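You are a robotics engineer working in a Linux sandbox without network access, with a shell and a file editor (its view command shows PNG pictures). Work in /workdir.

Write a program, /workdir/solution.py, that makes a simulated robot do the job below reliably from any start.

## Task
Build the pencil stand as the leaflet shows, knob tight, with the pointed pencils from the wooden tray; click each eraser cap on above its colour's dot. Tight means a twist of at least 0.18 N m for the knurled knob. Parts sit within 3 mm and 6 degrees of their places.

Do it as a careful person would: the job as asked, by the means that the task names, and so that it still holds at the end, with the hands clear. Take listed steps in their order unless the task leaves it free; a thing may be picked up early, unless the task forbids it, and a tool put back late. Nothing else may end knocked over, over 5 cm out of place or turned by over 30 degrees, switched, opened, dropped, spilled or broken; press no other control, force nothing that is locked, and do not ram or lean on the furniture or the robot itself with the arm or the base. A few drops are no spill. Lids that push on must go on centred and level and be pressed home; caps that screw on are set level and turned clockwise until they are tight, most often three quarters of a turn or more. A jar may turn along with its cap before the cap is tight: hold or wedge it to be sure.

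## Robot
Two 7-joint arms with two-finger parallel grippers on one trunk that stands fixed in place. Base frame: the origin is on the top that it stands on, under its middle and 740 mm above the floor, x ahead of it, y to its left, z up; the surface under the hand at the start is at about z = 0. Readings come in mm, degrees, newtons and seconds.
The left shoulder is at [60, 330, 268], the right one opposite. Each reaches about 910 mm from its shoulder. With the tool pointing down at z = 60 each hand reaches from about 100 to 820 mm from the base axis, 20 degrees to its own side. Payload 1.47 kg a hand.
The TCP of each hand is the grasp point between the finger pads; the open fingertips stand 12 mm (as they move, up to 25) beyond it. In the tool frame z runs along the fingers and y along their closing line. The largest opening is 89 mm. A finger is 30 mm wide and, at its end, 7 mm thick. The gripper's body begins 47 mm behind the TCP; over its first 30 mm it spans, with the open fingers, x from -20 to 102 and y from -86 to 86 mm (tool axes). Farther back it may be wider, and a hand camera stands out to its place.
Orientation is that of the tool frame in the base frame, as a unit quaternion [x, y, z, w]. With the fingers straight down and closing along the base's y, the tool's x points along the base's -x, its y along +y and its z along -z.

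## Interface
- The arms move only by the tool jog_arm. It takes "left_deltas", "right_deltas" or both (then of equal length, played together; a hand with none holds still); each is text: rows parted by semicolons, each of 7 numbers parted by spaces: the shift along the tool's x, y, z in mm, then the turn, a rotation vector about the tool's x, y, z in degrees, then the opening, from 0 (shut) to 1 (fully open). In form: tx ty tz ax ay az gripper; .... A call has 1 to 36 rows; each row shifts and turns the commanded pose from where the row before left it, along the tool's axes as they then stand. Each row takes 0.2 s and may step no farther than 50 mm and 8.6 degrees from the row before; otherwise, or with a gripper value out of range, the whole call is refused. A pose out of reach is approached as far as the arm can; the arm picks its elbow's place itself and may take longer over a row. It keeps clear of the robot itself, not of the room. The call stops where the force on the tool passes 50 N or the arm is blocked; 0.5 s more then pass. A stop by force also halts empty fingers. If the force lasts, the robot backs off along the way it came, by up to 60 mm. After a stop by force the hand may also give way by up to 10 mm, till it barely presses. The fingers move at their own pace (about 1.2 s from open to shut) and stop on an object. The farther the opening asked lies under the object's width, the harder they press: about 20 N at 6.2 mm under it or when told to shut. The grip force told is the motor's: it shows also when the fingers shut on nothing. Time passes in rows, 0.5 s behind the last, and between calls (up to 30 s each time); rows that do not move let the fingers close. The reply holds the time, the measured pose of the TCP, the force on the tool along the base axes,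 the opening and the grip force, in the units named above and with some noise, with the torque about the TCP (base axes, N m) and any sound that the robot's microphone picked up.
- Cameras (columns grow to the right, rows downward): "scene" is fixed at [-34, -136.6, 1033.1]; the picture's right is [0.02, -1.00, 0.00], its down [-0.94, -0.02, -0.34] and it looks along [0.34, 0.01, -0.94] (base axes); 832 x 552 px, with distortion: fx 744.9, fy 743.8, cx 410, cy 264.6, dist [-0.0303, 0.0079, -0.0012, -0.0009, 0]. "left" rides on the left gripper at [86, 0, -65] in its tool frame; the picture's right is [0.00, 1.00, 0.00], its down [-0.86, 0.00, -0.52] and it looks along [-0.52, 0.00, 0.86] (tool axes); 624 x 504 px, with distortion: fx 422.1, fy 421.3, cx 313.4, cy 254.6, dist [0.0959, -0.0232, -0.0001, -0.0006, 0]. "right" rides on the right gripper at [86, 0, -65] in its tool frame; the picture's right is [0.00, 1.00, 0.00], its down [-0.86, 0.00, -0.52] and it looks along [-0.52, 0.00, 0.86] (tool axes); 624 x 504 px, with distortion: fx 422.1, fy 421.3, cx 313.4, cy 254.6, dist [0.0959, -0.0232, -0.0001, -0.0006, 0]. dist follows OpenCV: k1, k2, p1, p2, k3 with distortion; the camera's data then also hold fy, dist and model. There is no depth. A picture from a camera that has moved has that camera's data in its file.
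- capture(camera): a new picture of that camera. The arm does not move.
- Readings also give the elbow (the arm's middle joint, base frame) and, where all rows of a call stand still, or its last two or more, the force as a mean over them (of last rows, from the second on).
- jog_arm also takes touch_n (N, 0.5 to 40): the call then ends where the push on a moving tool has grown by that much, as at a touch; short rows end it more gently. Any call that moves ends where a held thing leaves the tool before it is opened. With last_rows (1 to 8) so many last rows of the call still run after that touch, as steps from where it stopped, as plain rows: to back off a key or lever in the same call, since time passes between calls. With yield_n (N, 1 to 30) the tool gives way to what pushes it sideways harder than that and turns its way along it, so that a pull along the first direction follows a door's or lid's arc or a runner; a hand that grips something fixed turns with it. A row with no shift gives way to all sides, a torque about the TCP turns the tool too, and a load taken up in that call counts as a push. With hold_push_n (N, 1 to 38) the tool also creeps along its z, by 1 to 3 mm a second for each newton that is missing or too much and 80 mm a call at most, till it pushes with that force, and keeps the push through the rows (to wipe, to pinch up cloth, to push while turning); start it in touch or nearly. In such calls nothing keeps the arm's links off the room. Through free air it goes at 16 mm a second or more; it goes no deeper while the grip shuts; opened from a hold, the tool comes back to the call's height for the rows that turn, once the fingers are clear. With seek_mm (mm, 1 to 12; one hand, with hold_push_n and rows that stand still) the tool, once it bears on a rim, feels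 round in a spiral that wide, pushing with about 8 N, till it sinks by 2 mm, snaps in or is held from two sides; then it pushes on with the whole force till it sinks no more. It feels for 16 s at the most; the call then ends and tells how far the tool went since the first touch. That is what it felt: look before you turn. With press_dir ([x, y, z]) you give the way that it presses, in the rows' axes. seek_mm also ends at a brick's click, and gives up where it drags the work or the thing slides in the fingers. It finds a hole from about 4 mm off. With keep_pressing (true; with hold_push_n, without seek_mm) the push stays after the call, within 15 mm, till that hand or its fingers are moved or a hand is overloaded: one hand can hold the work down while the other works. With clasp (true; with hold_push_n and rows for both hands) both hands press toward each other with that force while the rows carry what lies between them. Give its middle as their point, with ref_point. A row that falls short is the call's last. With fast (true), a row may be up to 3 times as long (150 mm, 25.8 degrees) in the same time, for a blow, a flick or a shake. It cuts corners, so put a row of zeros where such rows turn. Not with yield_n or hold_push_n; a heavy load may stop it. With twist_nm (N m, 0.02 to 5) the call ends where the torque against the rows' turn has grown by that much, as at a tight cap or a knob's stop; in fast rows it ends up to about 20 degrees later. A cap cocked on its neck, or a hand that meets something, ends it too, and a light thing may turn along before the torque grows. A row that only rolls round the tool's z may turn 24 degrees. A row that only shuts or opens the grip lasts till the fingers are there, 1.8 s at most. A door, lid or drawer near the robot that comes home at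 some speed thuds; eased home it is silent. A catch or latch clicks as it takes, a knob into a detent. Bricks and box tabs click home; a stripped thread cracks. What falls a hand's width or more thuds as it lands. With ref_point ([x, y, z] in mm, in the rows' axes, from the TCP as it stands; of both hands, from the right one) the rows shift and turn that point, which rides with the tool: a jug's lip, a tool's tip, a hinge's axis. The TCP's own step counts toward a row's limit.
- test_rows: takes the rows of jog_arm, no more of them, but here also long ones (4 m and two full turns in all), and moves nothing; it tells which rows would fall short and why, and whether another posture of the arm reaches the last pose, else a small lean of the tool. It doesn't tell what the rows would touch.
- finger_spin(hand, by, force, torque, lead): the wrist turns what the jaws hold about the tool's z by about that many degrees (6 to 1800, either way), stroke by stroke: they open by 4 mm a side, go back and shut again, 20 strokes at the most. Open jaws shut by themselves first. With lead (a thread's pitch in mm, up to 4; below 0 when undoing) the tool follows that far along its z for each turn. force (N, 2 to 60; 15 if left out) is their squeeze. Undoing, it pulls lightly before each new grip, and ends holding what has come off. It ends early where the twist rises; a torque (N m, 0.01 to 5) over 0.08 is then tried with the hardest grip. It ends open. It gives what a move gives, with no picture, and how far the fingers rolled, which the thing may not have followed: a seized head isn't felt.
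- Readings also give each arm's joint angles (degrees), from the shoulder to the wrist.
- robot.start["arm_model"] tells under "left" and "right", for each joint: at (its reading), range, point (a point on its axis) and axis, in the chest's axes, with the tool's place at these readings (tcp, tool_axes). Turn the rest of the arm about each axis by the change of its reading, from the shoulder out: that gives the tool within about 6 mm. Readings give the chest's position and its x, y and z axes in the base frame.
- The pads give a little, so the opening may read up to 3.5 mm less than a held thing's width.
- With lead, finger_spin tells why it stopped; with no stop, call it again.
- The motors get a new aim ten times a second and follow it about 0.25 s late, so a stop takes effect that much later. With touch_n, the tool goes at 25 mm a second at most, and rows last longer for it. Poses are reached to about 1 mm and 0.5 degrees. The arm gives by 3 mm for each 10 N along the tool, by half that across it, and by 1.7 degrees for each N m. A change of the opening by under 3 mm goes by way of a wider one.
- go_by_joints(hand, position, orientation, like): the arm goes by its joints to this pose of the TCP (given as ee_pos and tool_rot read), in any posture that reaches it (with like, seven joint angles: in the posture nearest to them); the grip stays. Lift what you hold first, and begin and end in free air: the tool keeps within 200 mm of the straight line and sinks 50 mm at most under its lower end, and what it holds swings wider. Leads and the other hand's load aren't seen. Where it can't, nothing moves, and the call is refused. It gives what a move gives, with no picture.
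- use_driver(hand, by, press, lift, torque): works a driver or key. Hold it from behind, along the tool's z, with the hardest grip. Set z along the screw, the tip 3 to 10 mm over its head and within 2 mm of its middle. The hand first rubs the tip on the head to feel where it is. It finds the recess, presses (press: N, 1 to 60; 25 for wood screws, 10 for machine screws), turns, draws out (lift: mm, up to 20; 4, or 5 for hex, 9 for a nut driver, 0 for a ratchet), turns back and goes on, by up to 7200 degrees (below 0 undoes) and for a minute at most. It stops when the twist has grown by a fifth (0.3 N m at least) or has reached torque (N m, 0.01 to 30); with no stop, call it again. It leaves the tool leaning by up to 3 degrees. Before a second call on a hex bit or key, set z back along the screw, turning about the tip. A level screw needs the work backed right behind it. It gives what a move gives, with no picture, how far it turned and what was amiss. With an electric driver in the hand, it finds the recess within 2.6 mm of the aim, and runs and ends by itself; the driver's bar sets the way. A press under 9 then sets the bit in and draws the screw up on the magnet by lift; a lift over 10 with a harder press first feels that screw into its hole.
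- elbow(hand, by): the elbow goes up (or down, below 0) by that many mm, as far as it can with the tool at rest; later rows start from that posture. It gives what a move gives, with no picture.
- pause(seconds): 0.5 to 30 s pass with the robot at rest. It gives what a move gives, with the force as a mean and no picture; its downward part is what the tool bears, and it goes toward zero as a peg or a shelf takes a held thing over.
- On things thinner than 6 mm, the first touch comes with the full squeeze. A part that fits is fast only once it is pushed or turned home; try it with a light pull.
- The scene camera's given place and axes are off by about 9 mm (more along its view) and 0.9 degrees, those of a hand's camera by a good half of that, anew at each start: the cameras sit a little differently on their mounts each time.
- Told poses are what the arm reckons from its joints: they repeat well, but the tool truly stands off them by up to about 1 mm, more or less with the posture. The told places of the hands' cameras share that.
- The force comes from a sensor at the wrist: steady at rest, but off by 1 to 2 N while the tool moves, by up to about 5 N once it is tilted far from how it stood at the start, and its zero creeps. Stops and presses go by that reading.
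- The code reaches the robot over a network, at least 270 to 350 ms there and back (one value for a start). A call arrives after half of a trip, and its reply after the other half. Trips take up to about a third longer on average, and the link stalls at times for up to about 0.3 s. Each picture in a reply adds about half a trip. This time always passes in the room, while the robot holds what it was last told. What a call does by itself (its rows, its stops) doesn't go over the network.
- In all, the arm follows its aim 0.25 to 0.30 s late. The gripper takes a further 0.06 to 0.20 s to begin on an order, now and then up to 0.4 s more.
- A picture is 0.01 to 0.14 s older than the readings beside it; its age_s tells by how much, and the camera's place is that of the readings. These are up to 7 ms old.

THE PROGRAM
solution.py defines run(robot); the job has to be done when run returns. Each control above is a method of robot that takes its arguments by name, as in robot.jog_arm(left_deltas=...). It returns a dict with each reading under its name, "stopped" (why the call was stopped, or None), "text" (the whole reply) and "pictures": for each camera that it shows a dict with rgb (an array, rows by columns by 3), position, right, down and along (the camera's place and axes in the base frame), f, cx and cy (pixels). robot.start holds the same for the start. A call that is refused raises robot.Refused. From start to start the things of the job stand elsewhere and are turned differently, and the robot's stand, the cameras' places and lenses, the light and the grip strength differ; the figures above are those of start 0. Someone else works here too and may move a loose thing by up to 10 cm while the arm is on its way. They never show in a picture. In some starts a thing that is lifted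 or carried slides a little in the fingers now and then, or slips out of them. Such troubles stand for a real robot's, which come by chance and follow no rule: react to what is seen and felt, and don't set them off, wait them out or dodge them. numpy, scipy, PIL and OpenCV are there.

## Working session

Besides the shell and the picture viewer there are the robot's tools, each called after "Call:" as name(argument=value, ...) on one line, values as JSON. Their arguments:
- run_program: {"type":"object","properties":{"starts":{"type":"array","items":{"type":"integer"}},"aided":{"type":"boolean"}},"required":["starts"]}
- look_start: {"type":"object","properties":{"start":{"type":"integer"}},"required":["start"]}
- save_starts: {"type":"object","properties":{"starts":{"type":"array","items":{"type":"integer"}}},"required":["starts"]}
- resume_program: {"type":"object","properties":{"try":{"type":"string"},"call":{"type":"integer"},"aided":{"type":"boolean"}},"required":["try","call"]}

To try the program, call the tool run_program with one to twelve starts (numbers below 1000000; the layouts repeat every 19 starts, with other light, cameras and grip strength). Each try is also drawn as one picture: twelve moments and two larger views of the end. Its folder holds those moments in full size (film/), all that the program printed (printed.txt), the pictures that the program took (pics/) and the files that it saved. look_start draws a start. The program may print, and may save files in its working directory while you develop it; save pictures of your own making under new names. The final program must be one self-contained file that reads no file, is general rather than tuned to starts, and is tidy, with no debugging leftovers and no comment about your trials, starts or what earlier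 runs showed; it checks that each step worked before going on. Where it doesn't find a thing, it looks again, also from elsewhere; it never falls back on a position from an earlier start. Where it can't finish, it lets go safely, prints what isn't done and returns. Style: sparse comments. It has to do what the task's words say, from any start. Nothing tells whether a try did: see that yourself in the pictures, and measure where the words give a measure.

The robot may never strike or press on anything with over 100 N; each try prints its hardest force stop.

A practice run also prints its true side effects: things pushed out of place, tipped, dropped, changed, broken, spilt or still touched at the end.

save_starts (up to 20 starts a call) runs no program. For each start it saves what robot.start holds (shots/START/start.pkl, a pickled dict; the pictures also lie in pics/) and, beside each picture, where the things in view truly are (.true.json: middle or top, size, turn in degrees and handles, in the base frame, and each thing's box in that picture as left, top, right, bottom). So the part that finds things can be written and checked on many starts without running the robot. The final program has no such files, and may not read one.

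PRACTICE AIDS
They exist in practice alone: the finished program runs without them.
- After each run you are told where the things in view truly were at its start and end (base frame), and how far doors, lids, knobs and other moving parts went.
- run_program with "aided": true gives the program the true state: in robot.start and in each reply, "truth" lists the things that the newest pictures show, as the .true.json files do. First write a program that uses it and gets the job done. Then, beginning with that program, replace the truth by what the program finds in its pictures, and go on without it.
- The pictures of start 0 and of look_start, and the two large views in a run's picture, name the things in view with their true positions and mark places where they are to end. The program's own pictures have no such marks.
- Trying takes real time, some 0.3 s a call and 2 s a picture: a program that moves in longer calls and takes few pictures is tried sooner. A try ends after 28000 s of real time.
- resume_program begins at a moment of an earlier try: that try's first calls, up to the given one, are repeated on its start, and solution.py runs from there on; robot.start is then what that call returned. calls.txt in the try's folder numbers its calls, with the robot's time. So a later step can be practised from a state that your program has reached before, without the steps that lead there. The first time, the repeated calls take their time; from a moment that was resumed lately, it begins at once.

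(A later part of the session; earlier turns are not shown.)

Call:
run_program(starts=[19001,19021,19026,19028,19035,19019,19023,19024,19025,19027,19029,19032])

```text
start 19001: the program ran to its end; ended at 1357 s after 671 calls; force stops 0; side effects: none; picture: runs/050_start19001/film.png
truly, at the start (base frame, mm): socket disc middle [199.0, -188.0, 14.0], turned -85.0 degrees; brass spacer middle [268.0, -38.0, 13.0], turned 79.0 degrees; guide disc middle [39.0, -147.0, 13.0], turned 23.0 degrees; top collar middle [429.0, -321.0, 10.0], turned 108.0 degrees; pointed pencil middle [288.0, -534.0, 35.0], turned 160.0 degrees; pointed pencil middle [280.0, -565.0, 35.0], turned -20.0 degrees; pointed pencil middle [258.0, -625.0, 35.0], turned 160.0 degrees; pointed pencil middle [246.0, -655.0, 35.0], turned 160.0 degrees; pointed pencil middle [227.0, -716.0, 34.0], turned -20.0 degrees; pointed pencil middle [212.0, -745.0, 35.0], turned 160.0 degrees; knurled knob middle [364.0, 62.0, 13.0], turned 65.0 degrees; small sign middle [320.0, -44.0, 20.0], turned 57.0 degrees; eraser cap middle [543.0, -145.0, 13.0], turned -70.0 degrees; eraser cap middle [552.0, -91.0, 13.0], turned 89.0 degrees; eraser cap middle [384.0, -242.0, 13.0], turned 93.0 degrees; eraser cap middle [483.0, 64.0, 13.0], turned 98.0 degrees
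truly, at the end (base frame, mm): socket disc middle [270.0, -345.0, 28.0], turned -150.0 degrees; guide disc middle [270.0, -345.0, 81.0], turned -30.0 degrees; top collar middle [270.0, -345.0, 104.0], turned 93.0 degrees; pointed pencil middle [232.0, -369.0, 113.0], turned 72.0 degrees; pointed pencil middle [270.0, -390.0, 113.0], turned 74.0 degrees; pointed pencil middle [268.0, -301.0, 113.0], turned -76.0 degrees; pointed pencil middle [308.0, -324.0, 113.0], turned 179.0 degrees; pointed pencil middle [308.0, -368.0, 113.0], turned 164.0 degrees; pointed pencil middle [233.0, -324.0, 113.0], turned 153.0 degrees; knurled knob middle [270.0, -345.0, 126.0], turned -7.0 degrees; small sign middle [270.0, -345.0, 150.0], turned -90.0 degrees; eraser cap middle [269.0, -392.0, 210.0], turned 90.0 degrees; eraser cap middle [309.0, -370.0, 210.0], turned 89.0 degrees; eraser cap middle [309.0, -326.0, 210.0], turned 91.0 degrees; eraser cap middle [266.0, -301.0, 210.0], turned 80.0 degrees; eraser cap middle [234.0, -325.0, 210.0], turned 91.0 degrees
undone []

start 19021: the program ran to its end; ended at 1637 s after 836 calls; force stops 0; side effects: none; picture: runs/050_start19021/film.png
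truly, at the start (base frame, mm): socket disc middle [285.0, 270.0, 14.0], turned -90.0 degrees; brass spacer middle [454.0, -17.0, 13.0], turned -111.0 degrees; guide disc middle [324.0, 418.0, 13.0], turned -166.0 degrees; top collar middle [594.0, 411.0, 10.0], turned -92.0 degrees; pointed pencil middle [267.0, -32.0, 35.0], turned 169.0 degrees; pointed pencil middle [263.0, -64.0, 35.0], turned -11.0 degrees; pointed pencil middle [250.0, -127.0, 35.0], turned 169.0 degrees; pointed pencil middle [242.0, -158.0, 35.0], turned 169.0 degrees; pointed pencil middle [232.0, -221.0, 34.0], turned -11.0 degrees; pointed pencil middle [222.0, -251.0, 35.0], turned 169.0 degrees; knurled knob middle [397.0, -21.0, 13.0], turned 92.0 degrees; small sign middle [141.0, 110.0, 20.0], turned 171.0 degrees; eraser cap middle [422.0, 168.0, 13.0], turned 79.0 degrees; eraser cap middle [507.0, 397.0, 13.0], turned -58.0 degrees; eraser cap middle [481.0, 167.0, 13.0], turned -174.0 degrees; eraser cap middle [101.0, 424.0, 13.0], turned 102.0 degrees
truly, at the end (base frame, mm): socket disc middle [320.0, 105.0, 28.0], turned -30.0 degrees; guide disc middle [320.0, 105.0, 81.0], turned 150.0 degrees; top collar middle [319.0, 105.0, 104.0], turned -153.0 degrees; pointed pencil middle [283.0, 84.0, 113.0], turned 61.0 degrees; pointed pencil middle [360.0, 127.0, 113.0], turned 149.0 degrees; pointed pencil middle [281.0, 127.0, 113.0], turned 134.0 degrees; pointed pencil middle [319.0, 149.0, 113.0], turned 59.0 degrees; pointed pencil middle [358.0, 81.0, 113.0], turned 104.0 degrees; pointed pencil middle [320.0, 59.0, 113.0], turned 89.0 degrees; knurled knob middle [320.0, 105.0, 126.0], turned 48.0 degrees; small sign middle [320.0, 105.0, 150.0], turned -91.0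 degrees; eraser cap middle [320.0, 58.0, 210.0], turned 93.0 degrees; eraser cap middle [358.0, 79.0, 210.0], turned -89.0 degrees; eraser cap middle [361.0, 127.0, 210.0], turned -91.0 degrees; eraser cap middle [317.0, 148.0, 210.0], turned -90.0 degrees; eraser cap middle [280.0, 127.0, 210.0], turned 91.0 degrees
Trouble: the pink cap wasn't found.
Trouble: the pink cap wasn't found.
undone ['pink cap']

start 19026: the program ran to its end; ended at 1184 s after 605 calls; force stops 0; side effects: none; picture: runs/050_start19026/film.png
truly, at the start (base frame, mm): socket disc middle [123.0, -194.0, 14.0], turned 87.0 degrees; guide disc middle [286.0, 0.0, 13.0], turned 6.0 degrees; top collar middle [202.0, -344.0, 10.0], turned 104.0 degrees; pointed pencil middle [177.0, -449.0, 35.0], turned -166.0 degrees; pointed pencil middle [187.0, -480.0, 35.0], turned 14.0 degrees; pointed pencil middle [202.0, -542.0, 35.0], turned -166.0 degrees; pointed pencil middle [208.0, -573.0, 35.0], turned -166.0 degrees; pointed pencil middle [226.0, -635.0, 34.0], turned 14.0 degrees; pointed pencil middle [229.0, -667.0, 35.0], turned -166.0 degrees; knurled knob middle [396.0, 52.0, 13.0], turned 33.0 degrees; small sign middle [473.0, 146.0, 20.0], turned 148.0 degrees; eraser cap middle [504.0, -408.0, 13.0], turned -84.0 degrees; eraser cap middle [332.0, -186.0, 13.0], turned -162.0 degrees; eraser cap middle [261.0, -144.0, 13.0], turned 177.0 degrees; eraser cap middle [143.0, -25.0, 13.0], turned 94.0 degrees; eraser cap middle [406.0, -85.0, 13.0], turned -60.0 degrees
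truly, at the end (base frame, mm): socket disc middle [320.0, -295.0, 28.0], turned 30.0 degrees; guide disc middle [320.0, -295.0, 81.0], turned -30.0 degrees; top collar middle [320.0, -294.0, 104.0], turned 133.0 degrees; pointed pencil middle [359.0, -316.0, 113.0], turned 106.0 degrees; pointed pencil middle [321.0, -252.0, 113.0], turned -76.0 degrees; pointed pencil middle [359.0, -273.0, 113.0], turned 120.0 degrees; pointed pencil middle [320.0, -337.0, 113.0], turned 88.0 degrees; pointed pencil middle [283.0, -273.0, 113.0], turned -59.0 degrees; pointed pencil middle [280.0, -318.0, 113.0], turned -151.0 degrees; knurled knob middle [320.0, -295.0, 126.0], turned -12.0 degrees; small sign middle [320.0, -295.0, 150.0], turned -90.0 degrees; eraser cap middle [320.0, -335.0, 210.0], turned -88.0 degrees; eraser cap middle [361.0, -315.0, 210.0], turned 91.0 degrees; eraser cap middle [361.0, -273.0, 210.0], turned 90.0 degrees; eraser cap middle [322.0, -254.0, 210.0], turned 91.0 degrees; eraser cap middle [286.0, -273.0, 210.0], turned -89.0 degrees
undone []

start 19028: the program ran to its end; ended at 1305 s after 636 calls; force stops 0; side effects: none; picture: runs/050_start19028/film.png
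truly, at the start (base frame, mm): socket disc middle [292.0, 362.0, 14.0], turned -93.0 degrees; brass spacer middle [450.0, 249.0, 13.0], turned 111.0 degrees; guide disc middle [79.0, 503.0, 13.0], turned 34.0 degrees; top collar middle [442.0, 170.0, 10.0], turned -15.0 degrees; pointed pencil middle [289.0, 28.0, 35.0], turned 169.0 degrees; pointed pencil middle [285.0, -4.0, 35.0], turned -11.0 degrees; pointed pencil middle [272.0, -67.0, 35.0], turned 169.0 degrees; pointed pencil middle [265.0, -98.0, 35.0], turned 169.0 degrees; pointed pencil middle [255.0, -161.0, 34.0], turned -11.0 degrees; pointed pencil middle [245.0, -192.0, 35.0], turned 169.0 degrees; knurled knob middle [313.0, 469.0, 13.0], turned 46.0 degrees; small sign middle [566.0, 449.0, 20.0], turned 154.0 degrees; eraser cap middle [361.0, 513.0, 13.0], turned 126.0 degrees; eraser cap middle [415.0, 404.0, 13.0], turned 168.0 degrees; eraser cap middle [560.0, 504.0, 13.0], turned 103.0 degrees; eraser cap middle [454.0, 600.0, 13.0], turned 10.0 degrees
truly, at the end (base frame, mm): socket disc middle [320.0, 205.0, 28.0], turned -90.0 degrees; guide disc middle [320.0, 205.0, 81.0], turned -90.0 degrees; top collar middle [320.0, 204.0, 104.0], turned -13.0 degrees; pointed pencil middle [357.0, 182.0, 113.0], turned 74.0 degrees; pointed pencil middle [321.0, 161.0, 113.0], turned 75.0 degrees; pointed pencil middle [281.0, 184.0, 113.0], turned 149.0 degrees; pointed pencil middle [282.0, 228.0, 113.0], turned 119.0 degrees; pointed pencil middle [357.0, 227.0, 113.0], turned 165.0 degrees; pointed pencil middle [319.0, 250.0, 113.0], turned 150.0 degrees; knurled knob middle [320.0, 205.0, 126.0], turned -44.0 degrees; small sign middle [320.0, 205.0, 150.0], turned 90.0 degrees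; eraser cap middle [322.0, 161.0, 210.0], turned 90.0 degrees; eraser cap middle [356.0, 182.0, 210.0], turned 91.0 degrees; eraser cap middle [355.0, 228.0, 210.0], turned 91.0 degrees; eraser cap middle [319.0, 251.0, 210.0], turned -90.0 degrees; eraser cap middle [281.0, 230.0, 210.0], turned 87.0 degrees
undone []

start 19035: the program ran to its end; ended at 1356 s after 648 calls; force stops 0; side effects: none; picture: runs/050_start19035/film.png
truly, at the start (base frame, mm): socket disc middle [307.0, -42.0, 14.0], turned -90.0 degrees; brass spacer middle [414.0, -54.0, 13.0], turned 155.0 degrees; guide disc middle [178.0, 138.0, 13.0], turned -67.0 degrees; top collar middle [659.0, 58.0, 10.0], turned 155.0 degrees; pointed pencil middle [282.0, -362.0, 35.0], turned -171.0 degrees; pointed pencil middle [289.0, -394.0, 35.0], turned 9.0 degrees; pointed pencil middle [299.0, -457.0, 35.0], turned -171.0 degrees; pointed pencil middle [303.0, -489.0, 35.0], turned -171.0 degrees; pointed pencil middle [315.0, -551.0, 34.0], turned 9.0 degrees; pointed pencil middle [316.0, -584.0, 35.0], turned -171.0 degrees; knurled knob middle [461.0, 203.0, 13.0], turned -84.0 degrees; small sign middle [339.0, 128.0, 20.0], turned 71.0 degrees; eraser cap middle [551.0, 29.0, 13.0], turned 17.0 degrees; eraser cap middle [399.0, 79.0, 13.0], turned 35.0 degrees; eraser cap middle [513.0, -298.0, 13.0], turned 45.0 degrees; eraser cap middle [161.0, -179.0, 13.0], turned -145.0 degrees
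truly, at the end (base frame, mm): socket disc middle [320.0, -195.0, 28.0], turned -90.0 degrees; guide disc middle [320.0, -195.0, 81.0], turned -92.0 degrees; top collar middle [320.0, -195.0, 104.0], turned 50.0 degrees; pointed pencil middle [283.0, -170.0, 113.0], turned -60.0 degrees; pointed pencil middle [324.0, -150.0, 113.0], turned -74.0 degrees; pointed pencil middle [317.0, -239.0, 113.0], turned 120.0 degrees; pointed pencil middle [356.0, -220.0, 113.0], turned 121.0 degrees; pointed pencil middle [280.0, -215.0, 113.0], turned -151.0 degrees; pointed pencil middle [359.0, -175.0, 113.0], turned -150.0 degrees; knurled knob middle [320.0, -195.0, 126.0], turned -153.0 degrees; small sign middle [320.0, -195.0, 150.0], turned 88.0 degrees; eraser cap middle [314.0, -239.0, 210.0], turned -90.0 degrees; eraser cap middle [354.0, -221.0, 210.0], turned -89.0 degrees; eraser cap middle [360.0, -177.0, 210.0], turned 90.0 degrees; eraser cap middle [327.0, -149.0, 210.0], turned 90.0 degrees; eraser cap middle [283.0, -167.0, 210.0], turned -89.0 degrees
undone []

start 19019: the program ran to its end; ended at 563 s after 293 calls; force stops 0; side effects: none; picture: runs/050_start19019/film.png
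truly, at the start (base frame, mm): socket disc middle [285.0, 70.0, 14.0], turned -90.0 degrees; brass spacer middle [513.0, 287.0, 13.0], turned 114.0 degrees; guide disc middle [285.0, 210.0, 13.0], turned -90.0 degrees; top collar middle [482.0, -28.0, 10.0], turned -11.0 degrees; pointed pencil middle [325.0, -241.0, 35.0], turned 168.0 degrees; pointed pencil middle [320.0, -272.0, 35.0], turned -12.0 degrees; pointed pencil middle [306.0, -335.0, 35.0], turned 168.0 degrees; pointed pencil middle [298.0, -366.0, 35.0], turned 168.0 degrees; pointed pencil middle [286.0, -429.0, 34.0], turned -12.0 degrees; pointed pencil middle [275.0, -459.0, 35.0], turned 168.0 degrees; knurled knob middle [394.0, 180.0, 13.0], turned 48.0 degrees; small sign middle [119.0, 205.0, 20.0], turned -41.0 degrees; eraser cap middle [528.0, 176.0, 13.0], turned 4.0 degrees; eraser cap middle [479.0, 80.0, 23.0], turned 52.0 degrees; eraser cap middle [388.0, 272.0, 13.0], turned 38.0 degrees; eraser cap middle [365.0, 24.0, 13.0], turned 30.0 degrees
truly, at the end (base frame, mm): socket disc middle [190.0, 60.0, 21.0], turned -79.0 degrees; brass spacer middle [513.0, 287.0, 13.0], turned 114.0 degrees; guide disc middle [285.0, 210.0, 13.0], turned -90.0 degrees; top collar middle [482.0, -28.0, 10.0], turned -11.0 degrees; pointed pencil middle [325.0, -241.0, 35.0], turned 168.0 degrees; pointed pencil middle [320.0, -272.0, 35.0], turned -12.0 degrees; pointed pencil middle [306.0, -335.0, 35.0], turned 168.0 degrees; pointed pencil middle [298.0, -366.0, 35.0], turned 168.0 degrees; pointed pencil middle [286.0, -429.0, 34.0], turned -12.0 degrees; pointed pencil middle [275.0, -459.0, 35.0], turned 168.0 degrees; knurled knob middle [394.0, 180.0, 13.0], turned 48.0 degrees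; small sign middle [119.0, 205.0, 20.0], turned -41.0 degrees; eraser cap middle [528.0, 176.0, 13.0], turned 4.0 degrees; eraser cap middle [479.0, 80.0, 23.0], turned 52.0 degrees; eraser cap middle [388.0, 272.0, 13.0], turned 38.0 degrees; eraser cap middle [365.0, 24.0, 13.0], turned 30.0 degrees
Trouble: the socket disc wasn't found.
Trouble: the socket disc wasn't found.
undone ['socket disc']

start 19023: the program ran to its end; ended at 1317 s after 634 calls; force stops 0; side effects: none; picture: runs/050_start19023/film.png
truly, at the start (base frame, mm): socket disc middle [288.0, 55.0, 14.0], turned -90.0 degrees; brass spacer middle [175.0, 2.0, 13.0], turned 110.0 degrees; guide disc middle [116.0, 179.0, 13.0], turned 75.0 degrees; top collar middle [474.0, -93.0, 10.0], turned -86.0 degrees; pointed pencil middle [334.0, -254.0, 35.0], turned 176.0 degrees; pointed pencil middle [334.0, -286.0, 35.0], turned -4.0 degrees; pointed pencil middle [329.0, -350.0, 35.0], turned 176.0 degrees; pointed pencil middle [325.0, -382.0, 35.0], turned 176.0 degrees; pointed pencil middle [323.0, -446.0, 34.0], turned -4.0 degrees; pointed pencil middle [316.0, -477.0, 35.0], turned 176.0 degrees; knurled knob middle [569.0, 232.0, 13.0], turned -69.0 degrees; small sign middle [319.0, 308.0, 20.0], turned -177.0 degrees; eraser cap middle [433.0, -54.0, 13.0], turned -128.0 degrees; eraser cap middle [411.0, 194.0, 13.0], turned 162.0 degrees; eraser cap middle [176.0, -101.0, 13.0], turned -120.0 degrees; eraser cap middle [117.0, 83.0, 13.0], turned -180.0 degrees
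truly, at the end (base frame, mm): socket disc middle [321.0, -96.0, 28.0], turned -90.0 degrees; guide disc middle [320.0, -95.0, 81.0], turned 150.0 degrees; top collar middle [320.0, -95.0, 104.0], turned -56.0 degrees; pointed pencil middle [284.0, -117.0, 113.0], turned -30.0 degrees; pointed pencil middle [359.0, -72.0, 113.0], turned -76.0 degrees; pointed pencil middle [320.0, -50.0, 113.0], turned -76.0 degrees; pointed pencil middle [283.0, -72.0, 113.0], turned -60.0 degrees; pointed pencil middle [359.0, -116.0, 113.0], turned 152.0 degrees; pointed pencil middle [320.0, -138.0, 113.0], turned 122.0 degrees; knurled knob middle [320.0, -96.0, 126.0], turned -140.0 degrees; small sign middle [320.0, -96.0, 150.0], turned -90.0 degrees; eraser cap middle [318.0, -136.0, 210.0], turned -89.0 degrees; eraser cap middle [359.0, -114.0, 210.0], turned 91.0 degrees; eraser cap middle [361.0, -72.0, 210.0], turned -88.0 degrees; eraser cap middle [320.0, -49.0, 210.0], turned -90.0 degrees; eraser cap middle [283.0, -70.0, 210.0], turned 92.0 degrees
undone []

start 19024: the program ran to its end; ended at 1281 s after 642 calls; force stops 0; side effects: none; picture: runs/050_start19024/film.png
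truly, at the start (base frame, mm): brass spacer middle [265.0, 115.0, 13.0], turned -177.0 degrees; top collar middle [568.0, 385.0, 10.0], turned 119.0 degrees; pointed pencil middle [213.0, -168.0, 35.0], turned -150.0 degrees; pointed pencil middle [231.0, -195.0, 35.0], turned 30.0 degrees; pointed pencil middle [262.0, -251.0, 35.0], turned -150.0 degrees; pointed pencil middle [277.0, -279.0, 35.0], turned -150.0 degrees; pointed pencil middle [311.0, -333.0, 34.0], turned 30.0 degrees; pointed pencil middle [323.0, -363.0, 35.0], turned -150.0 degrees; knurled knob middle [421.0, 165.0, 13.0], turned -10.0 degrees; small sign middle [287.0, 315.0, 20.0], turned 146.0 degrees; eraser cap middle [461.0, -130.0, 13.0], turned -139.0 degrees; eraser cap middle [543.0, 262.0, 13.0], turned 47.0 degrees; eraser cap middle [517.0, -146.0, 13.0], turned 23.0 degrees; eraser cap middle [505.0, 3.0, 13.0], turned -134.0 degrees; eraser cap middle [457.0, 376.0, 13.0], turned 47.0 degrees; eraser cap middle [381.0, 294.0, 13.0], turned -96.0 degrees
truly, at the end (base frame, mm): socket disc middle [320.0, 5.0, 28.0], turned 90.0 degrees; brass spacer middle [319.0, 5.0, 55.0], turned 153.0 degrees; guide disc middle [320.0, 5.0, 81.0], turned 90.0 degrees; top collar middle [319.0, 5.0, 104.0], turned 75.0 degrees; pointed pencil middle [357.0, -15.0, 113.0], turned 164.0 degrees; pointed pencil middle [318.0, 49.0, 113.0], turned 0.0 degrees; pointed pencil middle [357.0, 28.0, 113.0], turned 179.0 degrees; pointed pencil middle [282.0, 26.0, 113.0], turned 106.0 degrees; pointed pencil middle [321.0, -38.0, 113.0], turned 115.0 degrees; pointed pencil middle [280.0, -17.0, 113.0], turned -150.0 degrees; knurled knob middle [320.0, 5.0, 126.0], turned -68.0 degrees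; small sign middle [320.0, 5.0, 150.0], turned 90.0 degrees; eraser cap middle [324.0, -37.0, 210.0], turned -89.0 degrees; eraser cap middle [357.0, -14.0, 210.0], turned 89.0 degrees; eraser cap middle [355.0, 30.0, 210.0], turned 92.0 degrees; eraser cap middle [316.0, 49.0, 210.0], turned -92.0 degrees
undone []

start 19025: the program ran to its end; ended at 1318 s after 653 calls; force stops 0; side effects: none; picture: runs/050_start19025/film.png
truly, at the start (base frame, mm): socket disc middle [223.0, 276.0, 14.0], turned -159.0 degrees; brass spacer middle [484.0, 111.0, 13.0], turned -161.0 degrees; guide disc middle [186.0, 439.0, 13.0], turned 113.0 degrees; top collar middle [351.0, 259.0, 10.0], turned 145.0 degrees; pointed pencil middle [331.0, -44.0, 35.0], turned 174.0 degrees; pointed pencil middle [330.0, -76.0, 35.0], turned -6.0 degrees; pointed pencil middle [323.0, -140.0, 35.0], turned 174.0 degrees; pointed pencil middle [319.0, -171.0, 35.0], turned 174.0 degrees; pointed pencil middle [314.0, -235.0, 34.0], turned -6.0 degrees; pointed pencil middle [307.0, -267.0, 35.0], turned 174.0 degrees; knurled knob middle [396.0, 317.0, 13.0], turned -105.0 degrees; small sign middle [463.0, 494.0, 20.0], turned -28.0 degrees; eraser cap middle [564.0, 329.0, 13.0], turned -105.0 degrees; eraser cap middle [411.0, 426.0, 13.0], turned 162.0 degrees; eraser cap middle [606.0, 331.0, 13.0], turned 29.0 degrees; eraser cap middle [429.0, 25.0, 13.0], turned -73.0 degrees
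truly, at the end (base frame, mm): socket disc middle [320.0, 105.0, 28.0], turned -90.0 degrees; guide disc middle [320.0, 105.0, 81.0], turned 30.0 degrees; top collar middle [319.0, 105.0, 104.0], turned 144.0 degrees; pointed pencil middle [281.0, 84.0, 113.0], turned 60.0 degrees; pointed pencil middle [359.0, 128.0, 113.0], turned 149.0 degrees; pointed pencil middle [319.0, 59.0, 113.0], turned 105.0 degrees; pointed pencil middle [319.0, 147.0, 113.0], turned -120.0 degrees; pointed pencil middle [357.0, 84.0, 113.0], turned 89.0 degrees; pointed pencil middle [282.0, 125.0, 113.0], turned 89.0 degrees; knurled knob middle [320.0, 105.0, 126.0], turned -168.0 degrees; small sign middle [320.0, 105.0, 150.0], turned -90.0 degrees; eraser cap middle [317.0, 57.0, 210.0], turned -91.0 degrees; eraser cap middle [357.0, 85.0, 210.0], turned 90.0 degrees; eraser cap middle [361.0, 129.0, 210.0], turned -90.0 degrees; eraser cap middle [319.0, 145.0, 210.0], turned -90.0 degrees; eraser cap middle [284.0, 123.0, 210.0], turned 90.0 degrees
undone []

start 19027: the program ran to its end; ended at 1307 s after 650 calls; force stops 0; side effects: none; picture: runs/050_start19027/film.png
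truly, at the start (base frame, mm): socket disc middle [295.0, 56.0, 14.0], turned -88.0 degrees; brass spacer middle [180.0, -89.0, 13.0], turned 112.0 degrees; guide disc middle [292.0, 259.0, 13.0], turned -96.0 degrees; top collar middle [628.0, 189.0, 10.0], turned -173.0 degrees; pointed pencil middle [272.0, -250.0, 35.0], turned 171.0 degrees; pointed pencil middle [270.0, -282.0, 35.0], turned -9.0 degrees; pointed pencil middle [260.0, -345.0, 35.0], turned 171.0 degrees; pointed pencil middle [254.0, -376.0, 35.0], turned 171.0 degrees; pointed pencil middle [246.0, -440.0, 34.0], turned -9.0 degrees; pointed pencil middle [238.0, -471.0, 35.0], turned 171.0 degrees; knurled knob middle [486.0, -133.0, 13.0], turned -154.0 degrees; eraser cap middle [546.0, 181.0, 13.0], turned 109.0 degrees; eraser cap middle [413.0, 139.0, 13.0], turned -155.0 degrees; eraser cap middle [528.0, 287.0, 13.0], turned -127.0 degrees; eraser cap middle [436.0, -10.0, 13.0], turned 24.0 degrees; eraser cap middle [173.0, -3.0, 13.0], turned -33.0 degrees
truly, at the end (base frame, mm): socket disc middle [320.0, -95.0, 28.0], turned -90.0 degrees; brass spacer middle [320.0, -96.0, 55.0], turned 127.0 degrees; guide disc middle [320.0, -95.0, 81.0], turned -150.0 degrees; top collar middle [320.0, -95.0, 104.0], turned 76.0 degrees; pointed pencil middle [321.0, -140.0, 113.0], turned 120.0 degrees; pointed pencil middle [282.0, -74.0, 113.0], turned -60.0 degrees; pointed pencil middle [359.0, -74.0, 113.0], turned 165.0 degrees; pointed pencil middle [281.0, -118.0, 113.0], turned -30.0 degrees; pointed pencil middle [320.0, -49.0, 113.0], turned -77.0 degrees; pointed pencil middle [359.0, -117.0, 113.0], turned 149.0 degrees; knurled knob middle [320.0, -95.0, 126.0], turned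 -172.0 degrees; small sign middle [320.0, -95.0, 150.0], turned 91.0 degrees; eraser cap middle [321.0, -141.0, 210.0], turned 91.0 degrees; eraser cap middle [361.0, -117.0, 210.0], turned 91.0 degrees; eraser cap middle [360.0, -74.0, 210.0], turned -115.0 degrees; eraser cap middle [321.0, -47.0, 210.0], turned 89.0 degrees
undone []

start 19029: the program ran to its end; ended at 1787 s after 902 calls; force stops 0; side effects: none; picture: runs/050_start19029/film.png
truly, at the start (base frame, mm): socket disc middle [290.0, 61.0, 14.0], turned -89.0 degrees; brass spacer middle [482.0, -96.0, 13.0], turned 153.0 degrees; top collar middle [564.0, 222.0, 10.0], turned 84.0 degrees; pointed pencil middle [266.0, -294.0, 35.0], turned -161.0 degrees; pointed pencil middle [279.0, -324.0, 35.0], turned 19.0 degrees; pointed pencil middle [299.0, -384.0, 35.0], turned -161.0 degrees; pointed pencil middle [308.0, -415.0, 35.0], turned -161.0 degrees; pointed pencil middle [331.0, -475.0, 34.0], turned 19.0 degrees; pointed pencil middle [338.0, -506.0, 35.0], turned -161.0 degrees; knurled knob middle [355.0, 170.0, 13.0], turned 102.0 degrees; small sign middle [560.0, 328.0, 20.0], turned 102.0 degrees; eraser cap middle [429.0, -158.0, 13.0], turned 116.0 degrees; eraser cap middle [285.0, 156.0, 13.0], turned -168.0 degrees; eraser cap middle [546.0, 146.0, 13.0], turned -75.0 degrees; eraser cap middle [360.0, -221.0, 13.0], turned 170.0 degrees; eraser cap middle [386.0, 17.0, 13.0], turned -15.0 degrees
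truly, at the end (base frame, mm): socket disc middle [320.0, -95.0, 28.0], turned -90.0 degrees; brass spacer middle [320.0, -95.0, 55.0], turned 138.0 degrees; guide disc middle [320.0, -95.0, 81.0], turned -90.0 degrees; top collar middle [320.0, -96.0, 104.0], turned 39.0 degrees; pointed pencil middle [321.0, -51.0, 113.0], turned -75.0 degrees; pointed pencil middle [360.0, -118.0, 113.0], turned 148.0 degrees; pointed pencil middle [322.0, -139.0, 113.0], turned 120.0 degrees; pointed pencil middle [281.0, -74.0, 113.0], turned -60.0 degrees; pointed pencil middle [357.0, -72.0, 113.0], turned 165.0 degrees; pointed pencil middle [281.0, -116.0, 113.0], turned -130.0 degrees; knurled knob middle [320.0, -95.0, 126.0], turned 48.0 degrees; small sign middle [320.0, -95.0, 150.0], turned 90.0 degrees; eraser cap middle [324.0, -138.0, 210.0], turned 89.0 degrees; eraser cap middle [362.0, -119.0, 210.0], turned 91.0 degrees; eraser cap middle [355.0, -70.0, 210.0], turned -89.0 degrees; eraser cap middle [322.0, -52.0, 210.0], turned 92.0 degrees
Trouble: the pink cap wasn't found.
Trouble: the pink cap wasn't found.
undone ['pink cap']

start 19032: the program ran to its end; ended at 1264 s after 625 calls; force stops 0; side effects: none; picture: runs/050_start19032/film.png
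truly, at the start (base frame, mm): socket disc middle [203.0, 314.0, 14.0], turned -97.0 degrees; brass spacer middle [407.0, 118.0, 13.0], turned 125.0 degrees; guide disc middle [227.0, 495.0, 13.0], turned -98.0 degrees; top collar middle [345.0, 410.0, 10.0], turned 90.0 degrees; pointed pencil middle [213.0, 0.0, 35.0], turned -175.0 degrees; pointed pencil middle [217.0, -32.0, 35.0], turned 5.0 degrees; pointed pencil middle [222.0, -95.0, 35.0], turned -175.0 degrees; pointed pencil middle [223.0, -127.0, 35.0], turned -175.0 degrees; pointed pencil middle [231.0, -191.0, 34.0], turned 5.0 degrees; pointed pencil middle [229.0, -223.0, 35.0], turned -175.0 degrees; knurled knob middle [346.0, 17.0, 13.0], turned -89.0 degrees; small sign middle [340.0, 343.0, 20.0], turned 157.0 degrees; eraser cap middle [379.0, 495.0, 13.0], turned 50.0 degrees; eraser cap middle [317.0, 454.0, 13.0], turned -131.0 degrees; eraser cap middle [565.0, 428.0, 13.0], turned 126.0 degrees; eraser cap middle [403.0, 536.0, 13.0], turned 65.0 degrees
truly, at the end (base frame, mm): socket disc middle [270.0, 155.0, 28.0], turned -150.0 degrees; guide disc middle [270.0, 155.0, 81.0], turned 150.0 degrees; top collar middle [270.0, 155.0, 104.0], turned 91.0 degrees; pointed pencil middle [231.0, 134.0, 113.0], turned 135.0 degrees; pointed pencil middle [307.0, 134.0, 113.0], turned 135.0 degrees; pointed pencil middle [231.0, 178.0, 113.0], turned 118.0 degrees; pointed pencil middle [269.0, 200.0, 113.0], turned 149.0 degrees; pointed pencil middle [306.0, 178.0, 113.0], turned 152.0 degrees; pointed pencil middle [269.0, 112.0, 113.0], turned 120.0 degrees; knurled knob middle [270.0, 155.0, 126.0], turned -112.0 degrees; small sign middle [270.0, 155.0, 150.0], turned 91.0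 degrees; eraser cap middle [267.0, 114.0, 210.0], turned 91.0 degrees; eraser cap middle [305.0, 136.0, 210.0], turned -90.0 degrees; eraser cap middle [305.0, 179.0, 210.0], turned 91.0 degrees; eraser cap middle [267.0, 201.0, 210.0], turned 89.0 degrees; eraser cap middle [229.0, 180.0, 210.0], turned -92.0 degrees
undone []
```

```bash
cd /workdir; wc -l src/*.py; python3 sm.py '050*' | head -150
```

```text
  109 src/a_head.py
  149 src/b_arm.py
  197 src/c_hand.py
  280 src/d_view.py
  208 src/e_parts.py
  348 src/g_cell.py
  302 src/h_grip.py
  288 src/j_job.py
 1881 total
050_start19001 ['1357'] [7: loweredx4] [10: sunkx3] [11: sunkx3] [14: topx2] [15: PUT_DOWN topx2 inspectx2 grippedx2] [16: topx2] [17: topx2] [18: topx2 inspectx2 surveyx1] [19: PUT_DOWN topx2 inspectx2 grippedx2] => FINISHED real 1531 cpu 117 
050_start19019 ['563'] [1: PUT_DOWN Trouble: Trouble: inspectx5 surveyx45] => FINISHED real 692 cpu 83 UNDONE ['socket disc']
050_start19021 ['1636'] [5: inspectx2] [8: sunkx3] [9: sunkx3] [14: topx2] [15: topx2] [16: topx2] [17: relay PUT_DOWN topx2 inspectx2 grippedx2] [18: topx2] [19: Trouble: Trouble: topx2 inspectx3 surveyx48] => FINISHED real 1682 cpu 181 UNDONE ['pink cap']
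050_start19023 ['1317'] [9: sunkx3] [11: sunkx3] [12: sunkx4] [14: topx2] [15: topx2] [16: topx2] [17: topx2] [18: topx2] [19: topx2] => FINISHED real 1408 cpu 94 
050_start19024 ['1281'] [3: PUT_DOWN inspectx2 grippedx2] [10: sunkx3] [14: topx2] [15: topx2] [16: topx2 inspectx2 surveyx1] [17: topx2] [18: topx2] [19: topx2] => FINISHED real 1393 cpu 108 
050_start19025 ['1318'] [1: DROPPED inspectx2 grippedx2 surveyx1] [8: sunkx3] [9: sunkx5] [11: sunkx3 topx2] [14: topx2] [15: topx2] [16: topx2] [17: topx2] [18: topx2] [19: topx2] => FINISHED real 1442 cpu 107 
050_start19026 ['1184'] [7: loweredx3] [10: sunkx4] [13: sunkx3] [14: topx2] [15: topx2] [16: topx2] [17: topx2] [18: topx2] [19: topx2] => FINISHED real 1289 cpu 89 
050_start19027 ['1306'] [9: sunkx4] [10: sunkx3] [14: topx2] [15: topx2] [16: topx2] [17: topx2 inspectx2 surveyx1] [18: topx2] [19: topx2] => FINISHED real 1514 cpu 124 
050_start19028 ['1305'] [3: inspectx4 grippedx2] [10: sunkx3] [11: sunkx3] [13: sunkx4] [14: topx2] [15: topx2] [16: topx2] [17: topx2] [18: topx2] [19: topx2] => FINISHED real 1428 cpu 97 
050_start19029 ['1787'] [1: inspectx4 grippedx2] [9: surveyx1] [10: sunkx3] [11: sunkx3] [13: sunkx3] [14: topx2] [15: topx2] [16: topx2] [17: topx2] [18: topx2] [19: Trouble: Trouble: topx4 inspectx4 loweredx2 checkx3 surveyx50] => FINISHED real 1844 cpu 190 UNDONE ['pink cap']
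050_start19032 ['1264'] [9: sunkx3] [13: sunkx3] [14: topx2] [15: topx2] [16: topx2] [17: topx2 inspectx2 surveyx1] [18: topx2] [19: topx2] => FINISHED real 1413 cpu 103 
050_start19035 ['1355'] [5: PUT_DOWN inspectx2 grippedx2] [14: topx2] [15: topx2] [16: topx2] [17: PUT_DOWN topx2 inspectx2 grippedx2] [18: topx2] [19: topx2] => FINISHED real 1463 cpu 107 
```

```bash
cd /workdir; cat st.sh; cat mk.sh; cat final.sh; cat tmp/why.py; cat tmp/pl.py
```

```text
#!/bin/bash
# st.sh run step [all] : one step's log
awk -v s="$2" '/^STEP/{p=($2==s)} p' /workdir/runs/$1/log.txt | if [ -z "$3" ]; then grep -v "^[0-9].*-> .*gap [0-9.]* *$" | sed -E 's/^([0-9]+ [0-9]+s [a-z_\/]+ [lr]) .*-> /\1 -> /'; else cat; fi | grep -v "CHECKP\|view [0-9]" | sed -E 's/ +/ /g; s/\[ /[/g; s/array//g' | cut -c1-${W:-170}
#!/bin/bash
# mk.sh [checkpoint] [stop]
cd /workdir; printf "\nRESUME='%s'; STOP=%s\n" "$1" "${2:-99}" > tmp/opt.py; ./build.sh dev/rec.py tmp/opt.py dev/full.py
#!/bin/bash
cd /workdir
cat src/[a-z]_*.py | grep -vE '^\s*(note|truth)\(' > solution.py
python3 -m py_compile solution.py && ! grep -nE '\b(note|truth)\b' solution.py; wc -l solution.py; md5sum solution.py
import sys,glob
exec(open('/workdir/solution.py').read())
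def log(*a): print(*a)
d='/workdir/runs/049_start19001'
job=restore(Logged.__new__(Logged),f'{d}/cp_14.pkl')
def load(n):
    v=pickle.load(open(glob.glob(d+'/v_%03d*'%n)[0],'rb')); h=getattr(job,v['side']); h.now=Pose(v['tcp'],v['tool']); h.gap=v['gap']; return View(v['pic'],h)
for n in (87,88,89):
    v=load(n)
    for k in CAPS:
        p=job.places[k].p
        r=search([v],k.shape,[Pose(at_height(p,0))*r for r in k.rests(False)],10)
        if r:
            s,pose=r[0]; c=k.shape.cover(v,pose,1.5)
            print(n,k.name,round(s,2),round(colouring([v],k,pose),2),[round(float(np.median(v.at(l,c))),2) for l in v.hsv()],end=' | ')
    print()
import glob,json,os,sys
d='/workdir/runs/'+sys.argv[1]; t0,t1=map(float,sys.argv[2:4])
calls=[l.split() for l in open(d+'/calls.txt')]
caps=[c for c in calls if c[3]=='capture']
ps=sorted(glob.glob(d+'/pics/*.json'),key=lambda f:int(os.path.basename(f).split('_')[0]))[3:]
prev=0
for c,p in zip(caps,ps):
    if t0<=float(c[1])<=t1:
        j=json.load(open(p)); between=' '.join('%s%.1f'%(x[3][0],float(x[1])-float(calls[int(x[0])-2][1])) for x in calls[prev:int(c[0])-2])
        print(between,'=>',c[0],c[1],os.path.basename(p)[:-5],[round(v) for v in j['position']],[round(v,1) for v in j['along']])
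    prev=int(c[0])
```

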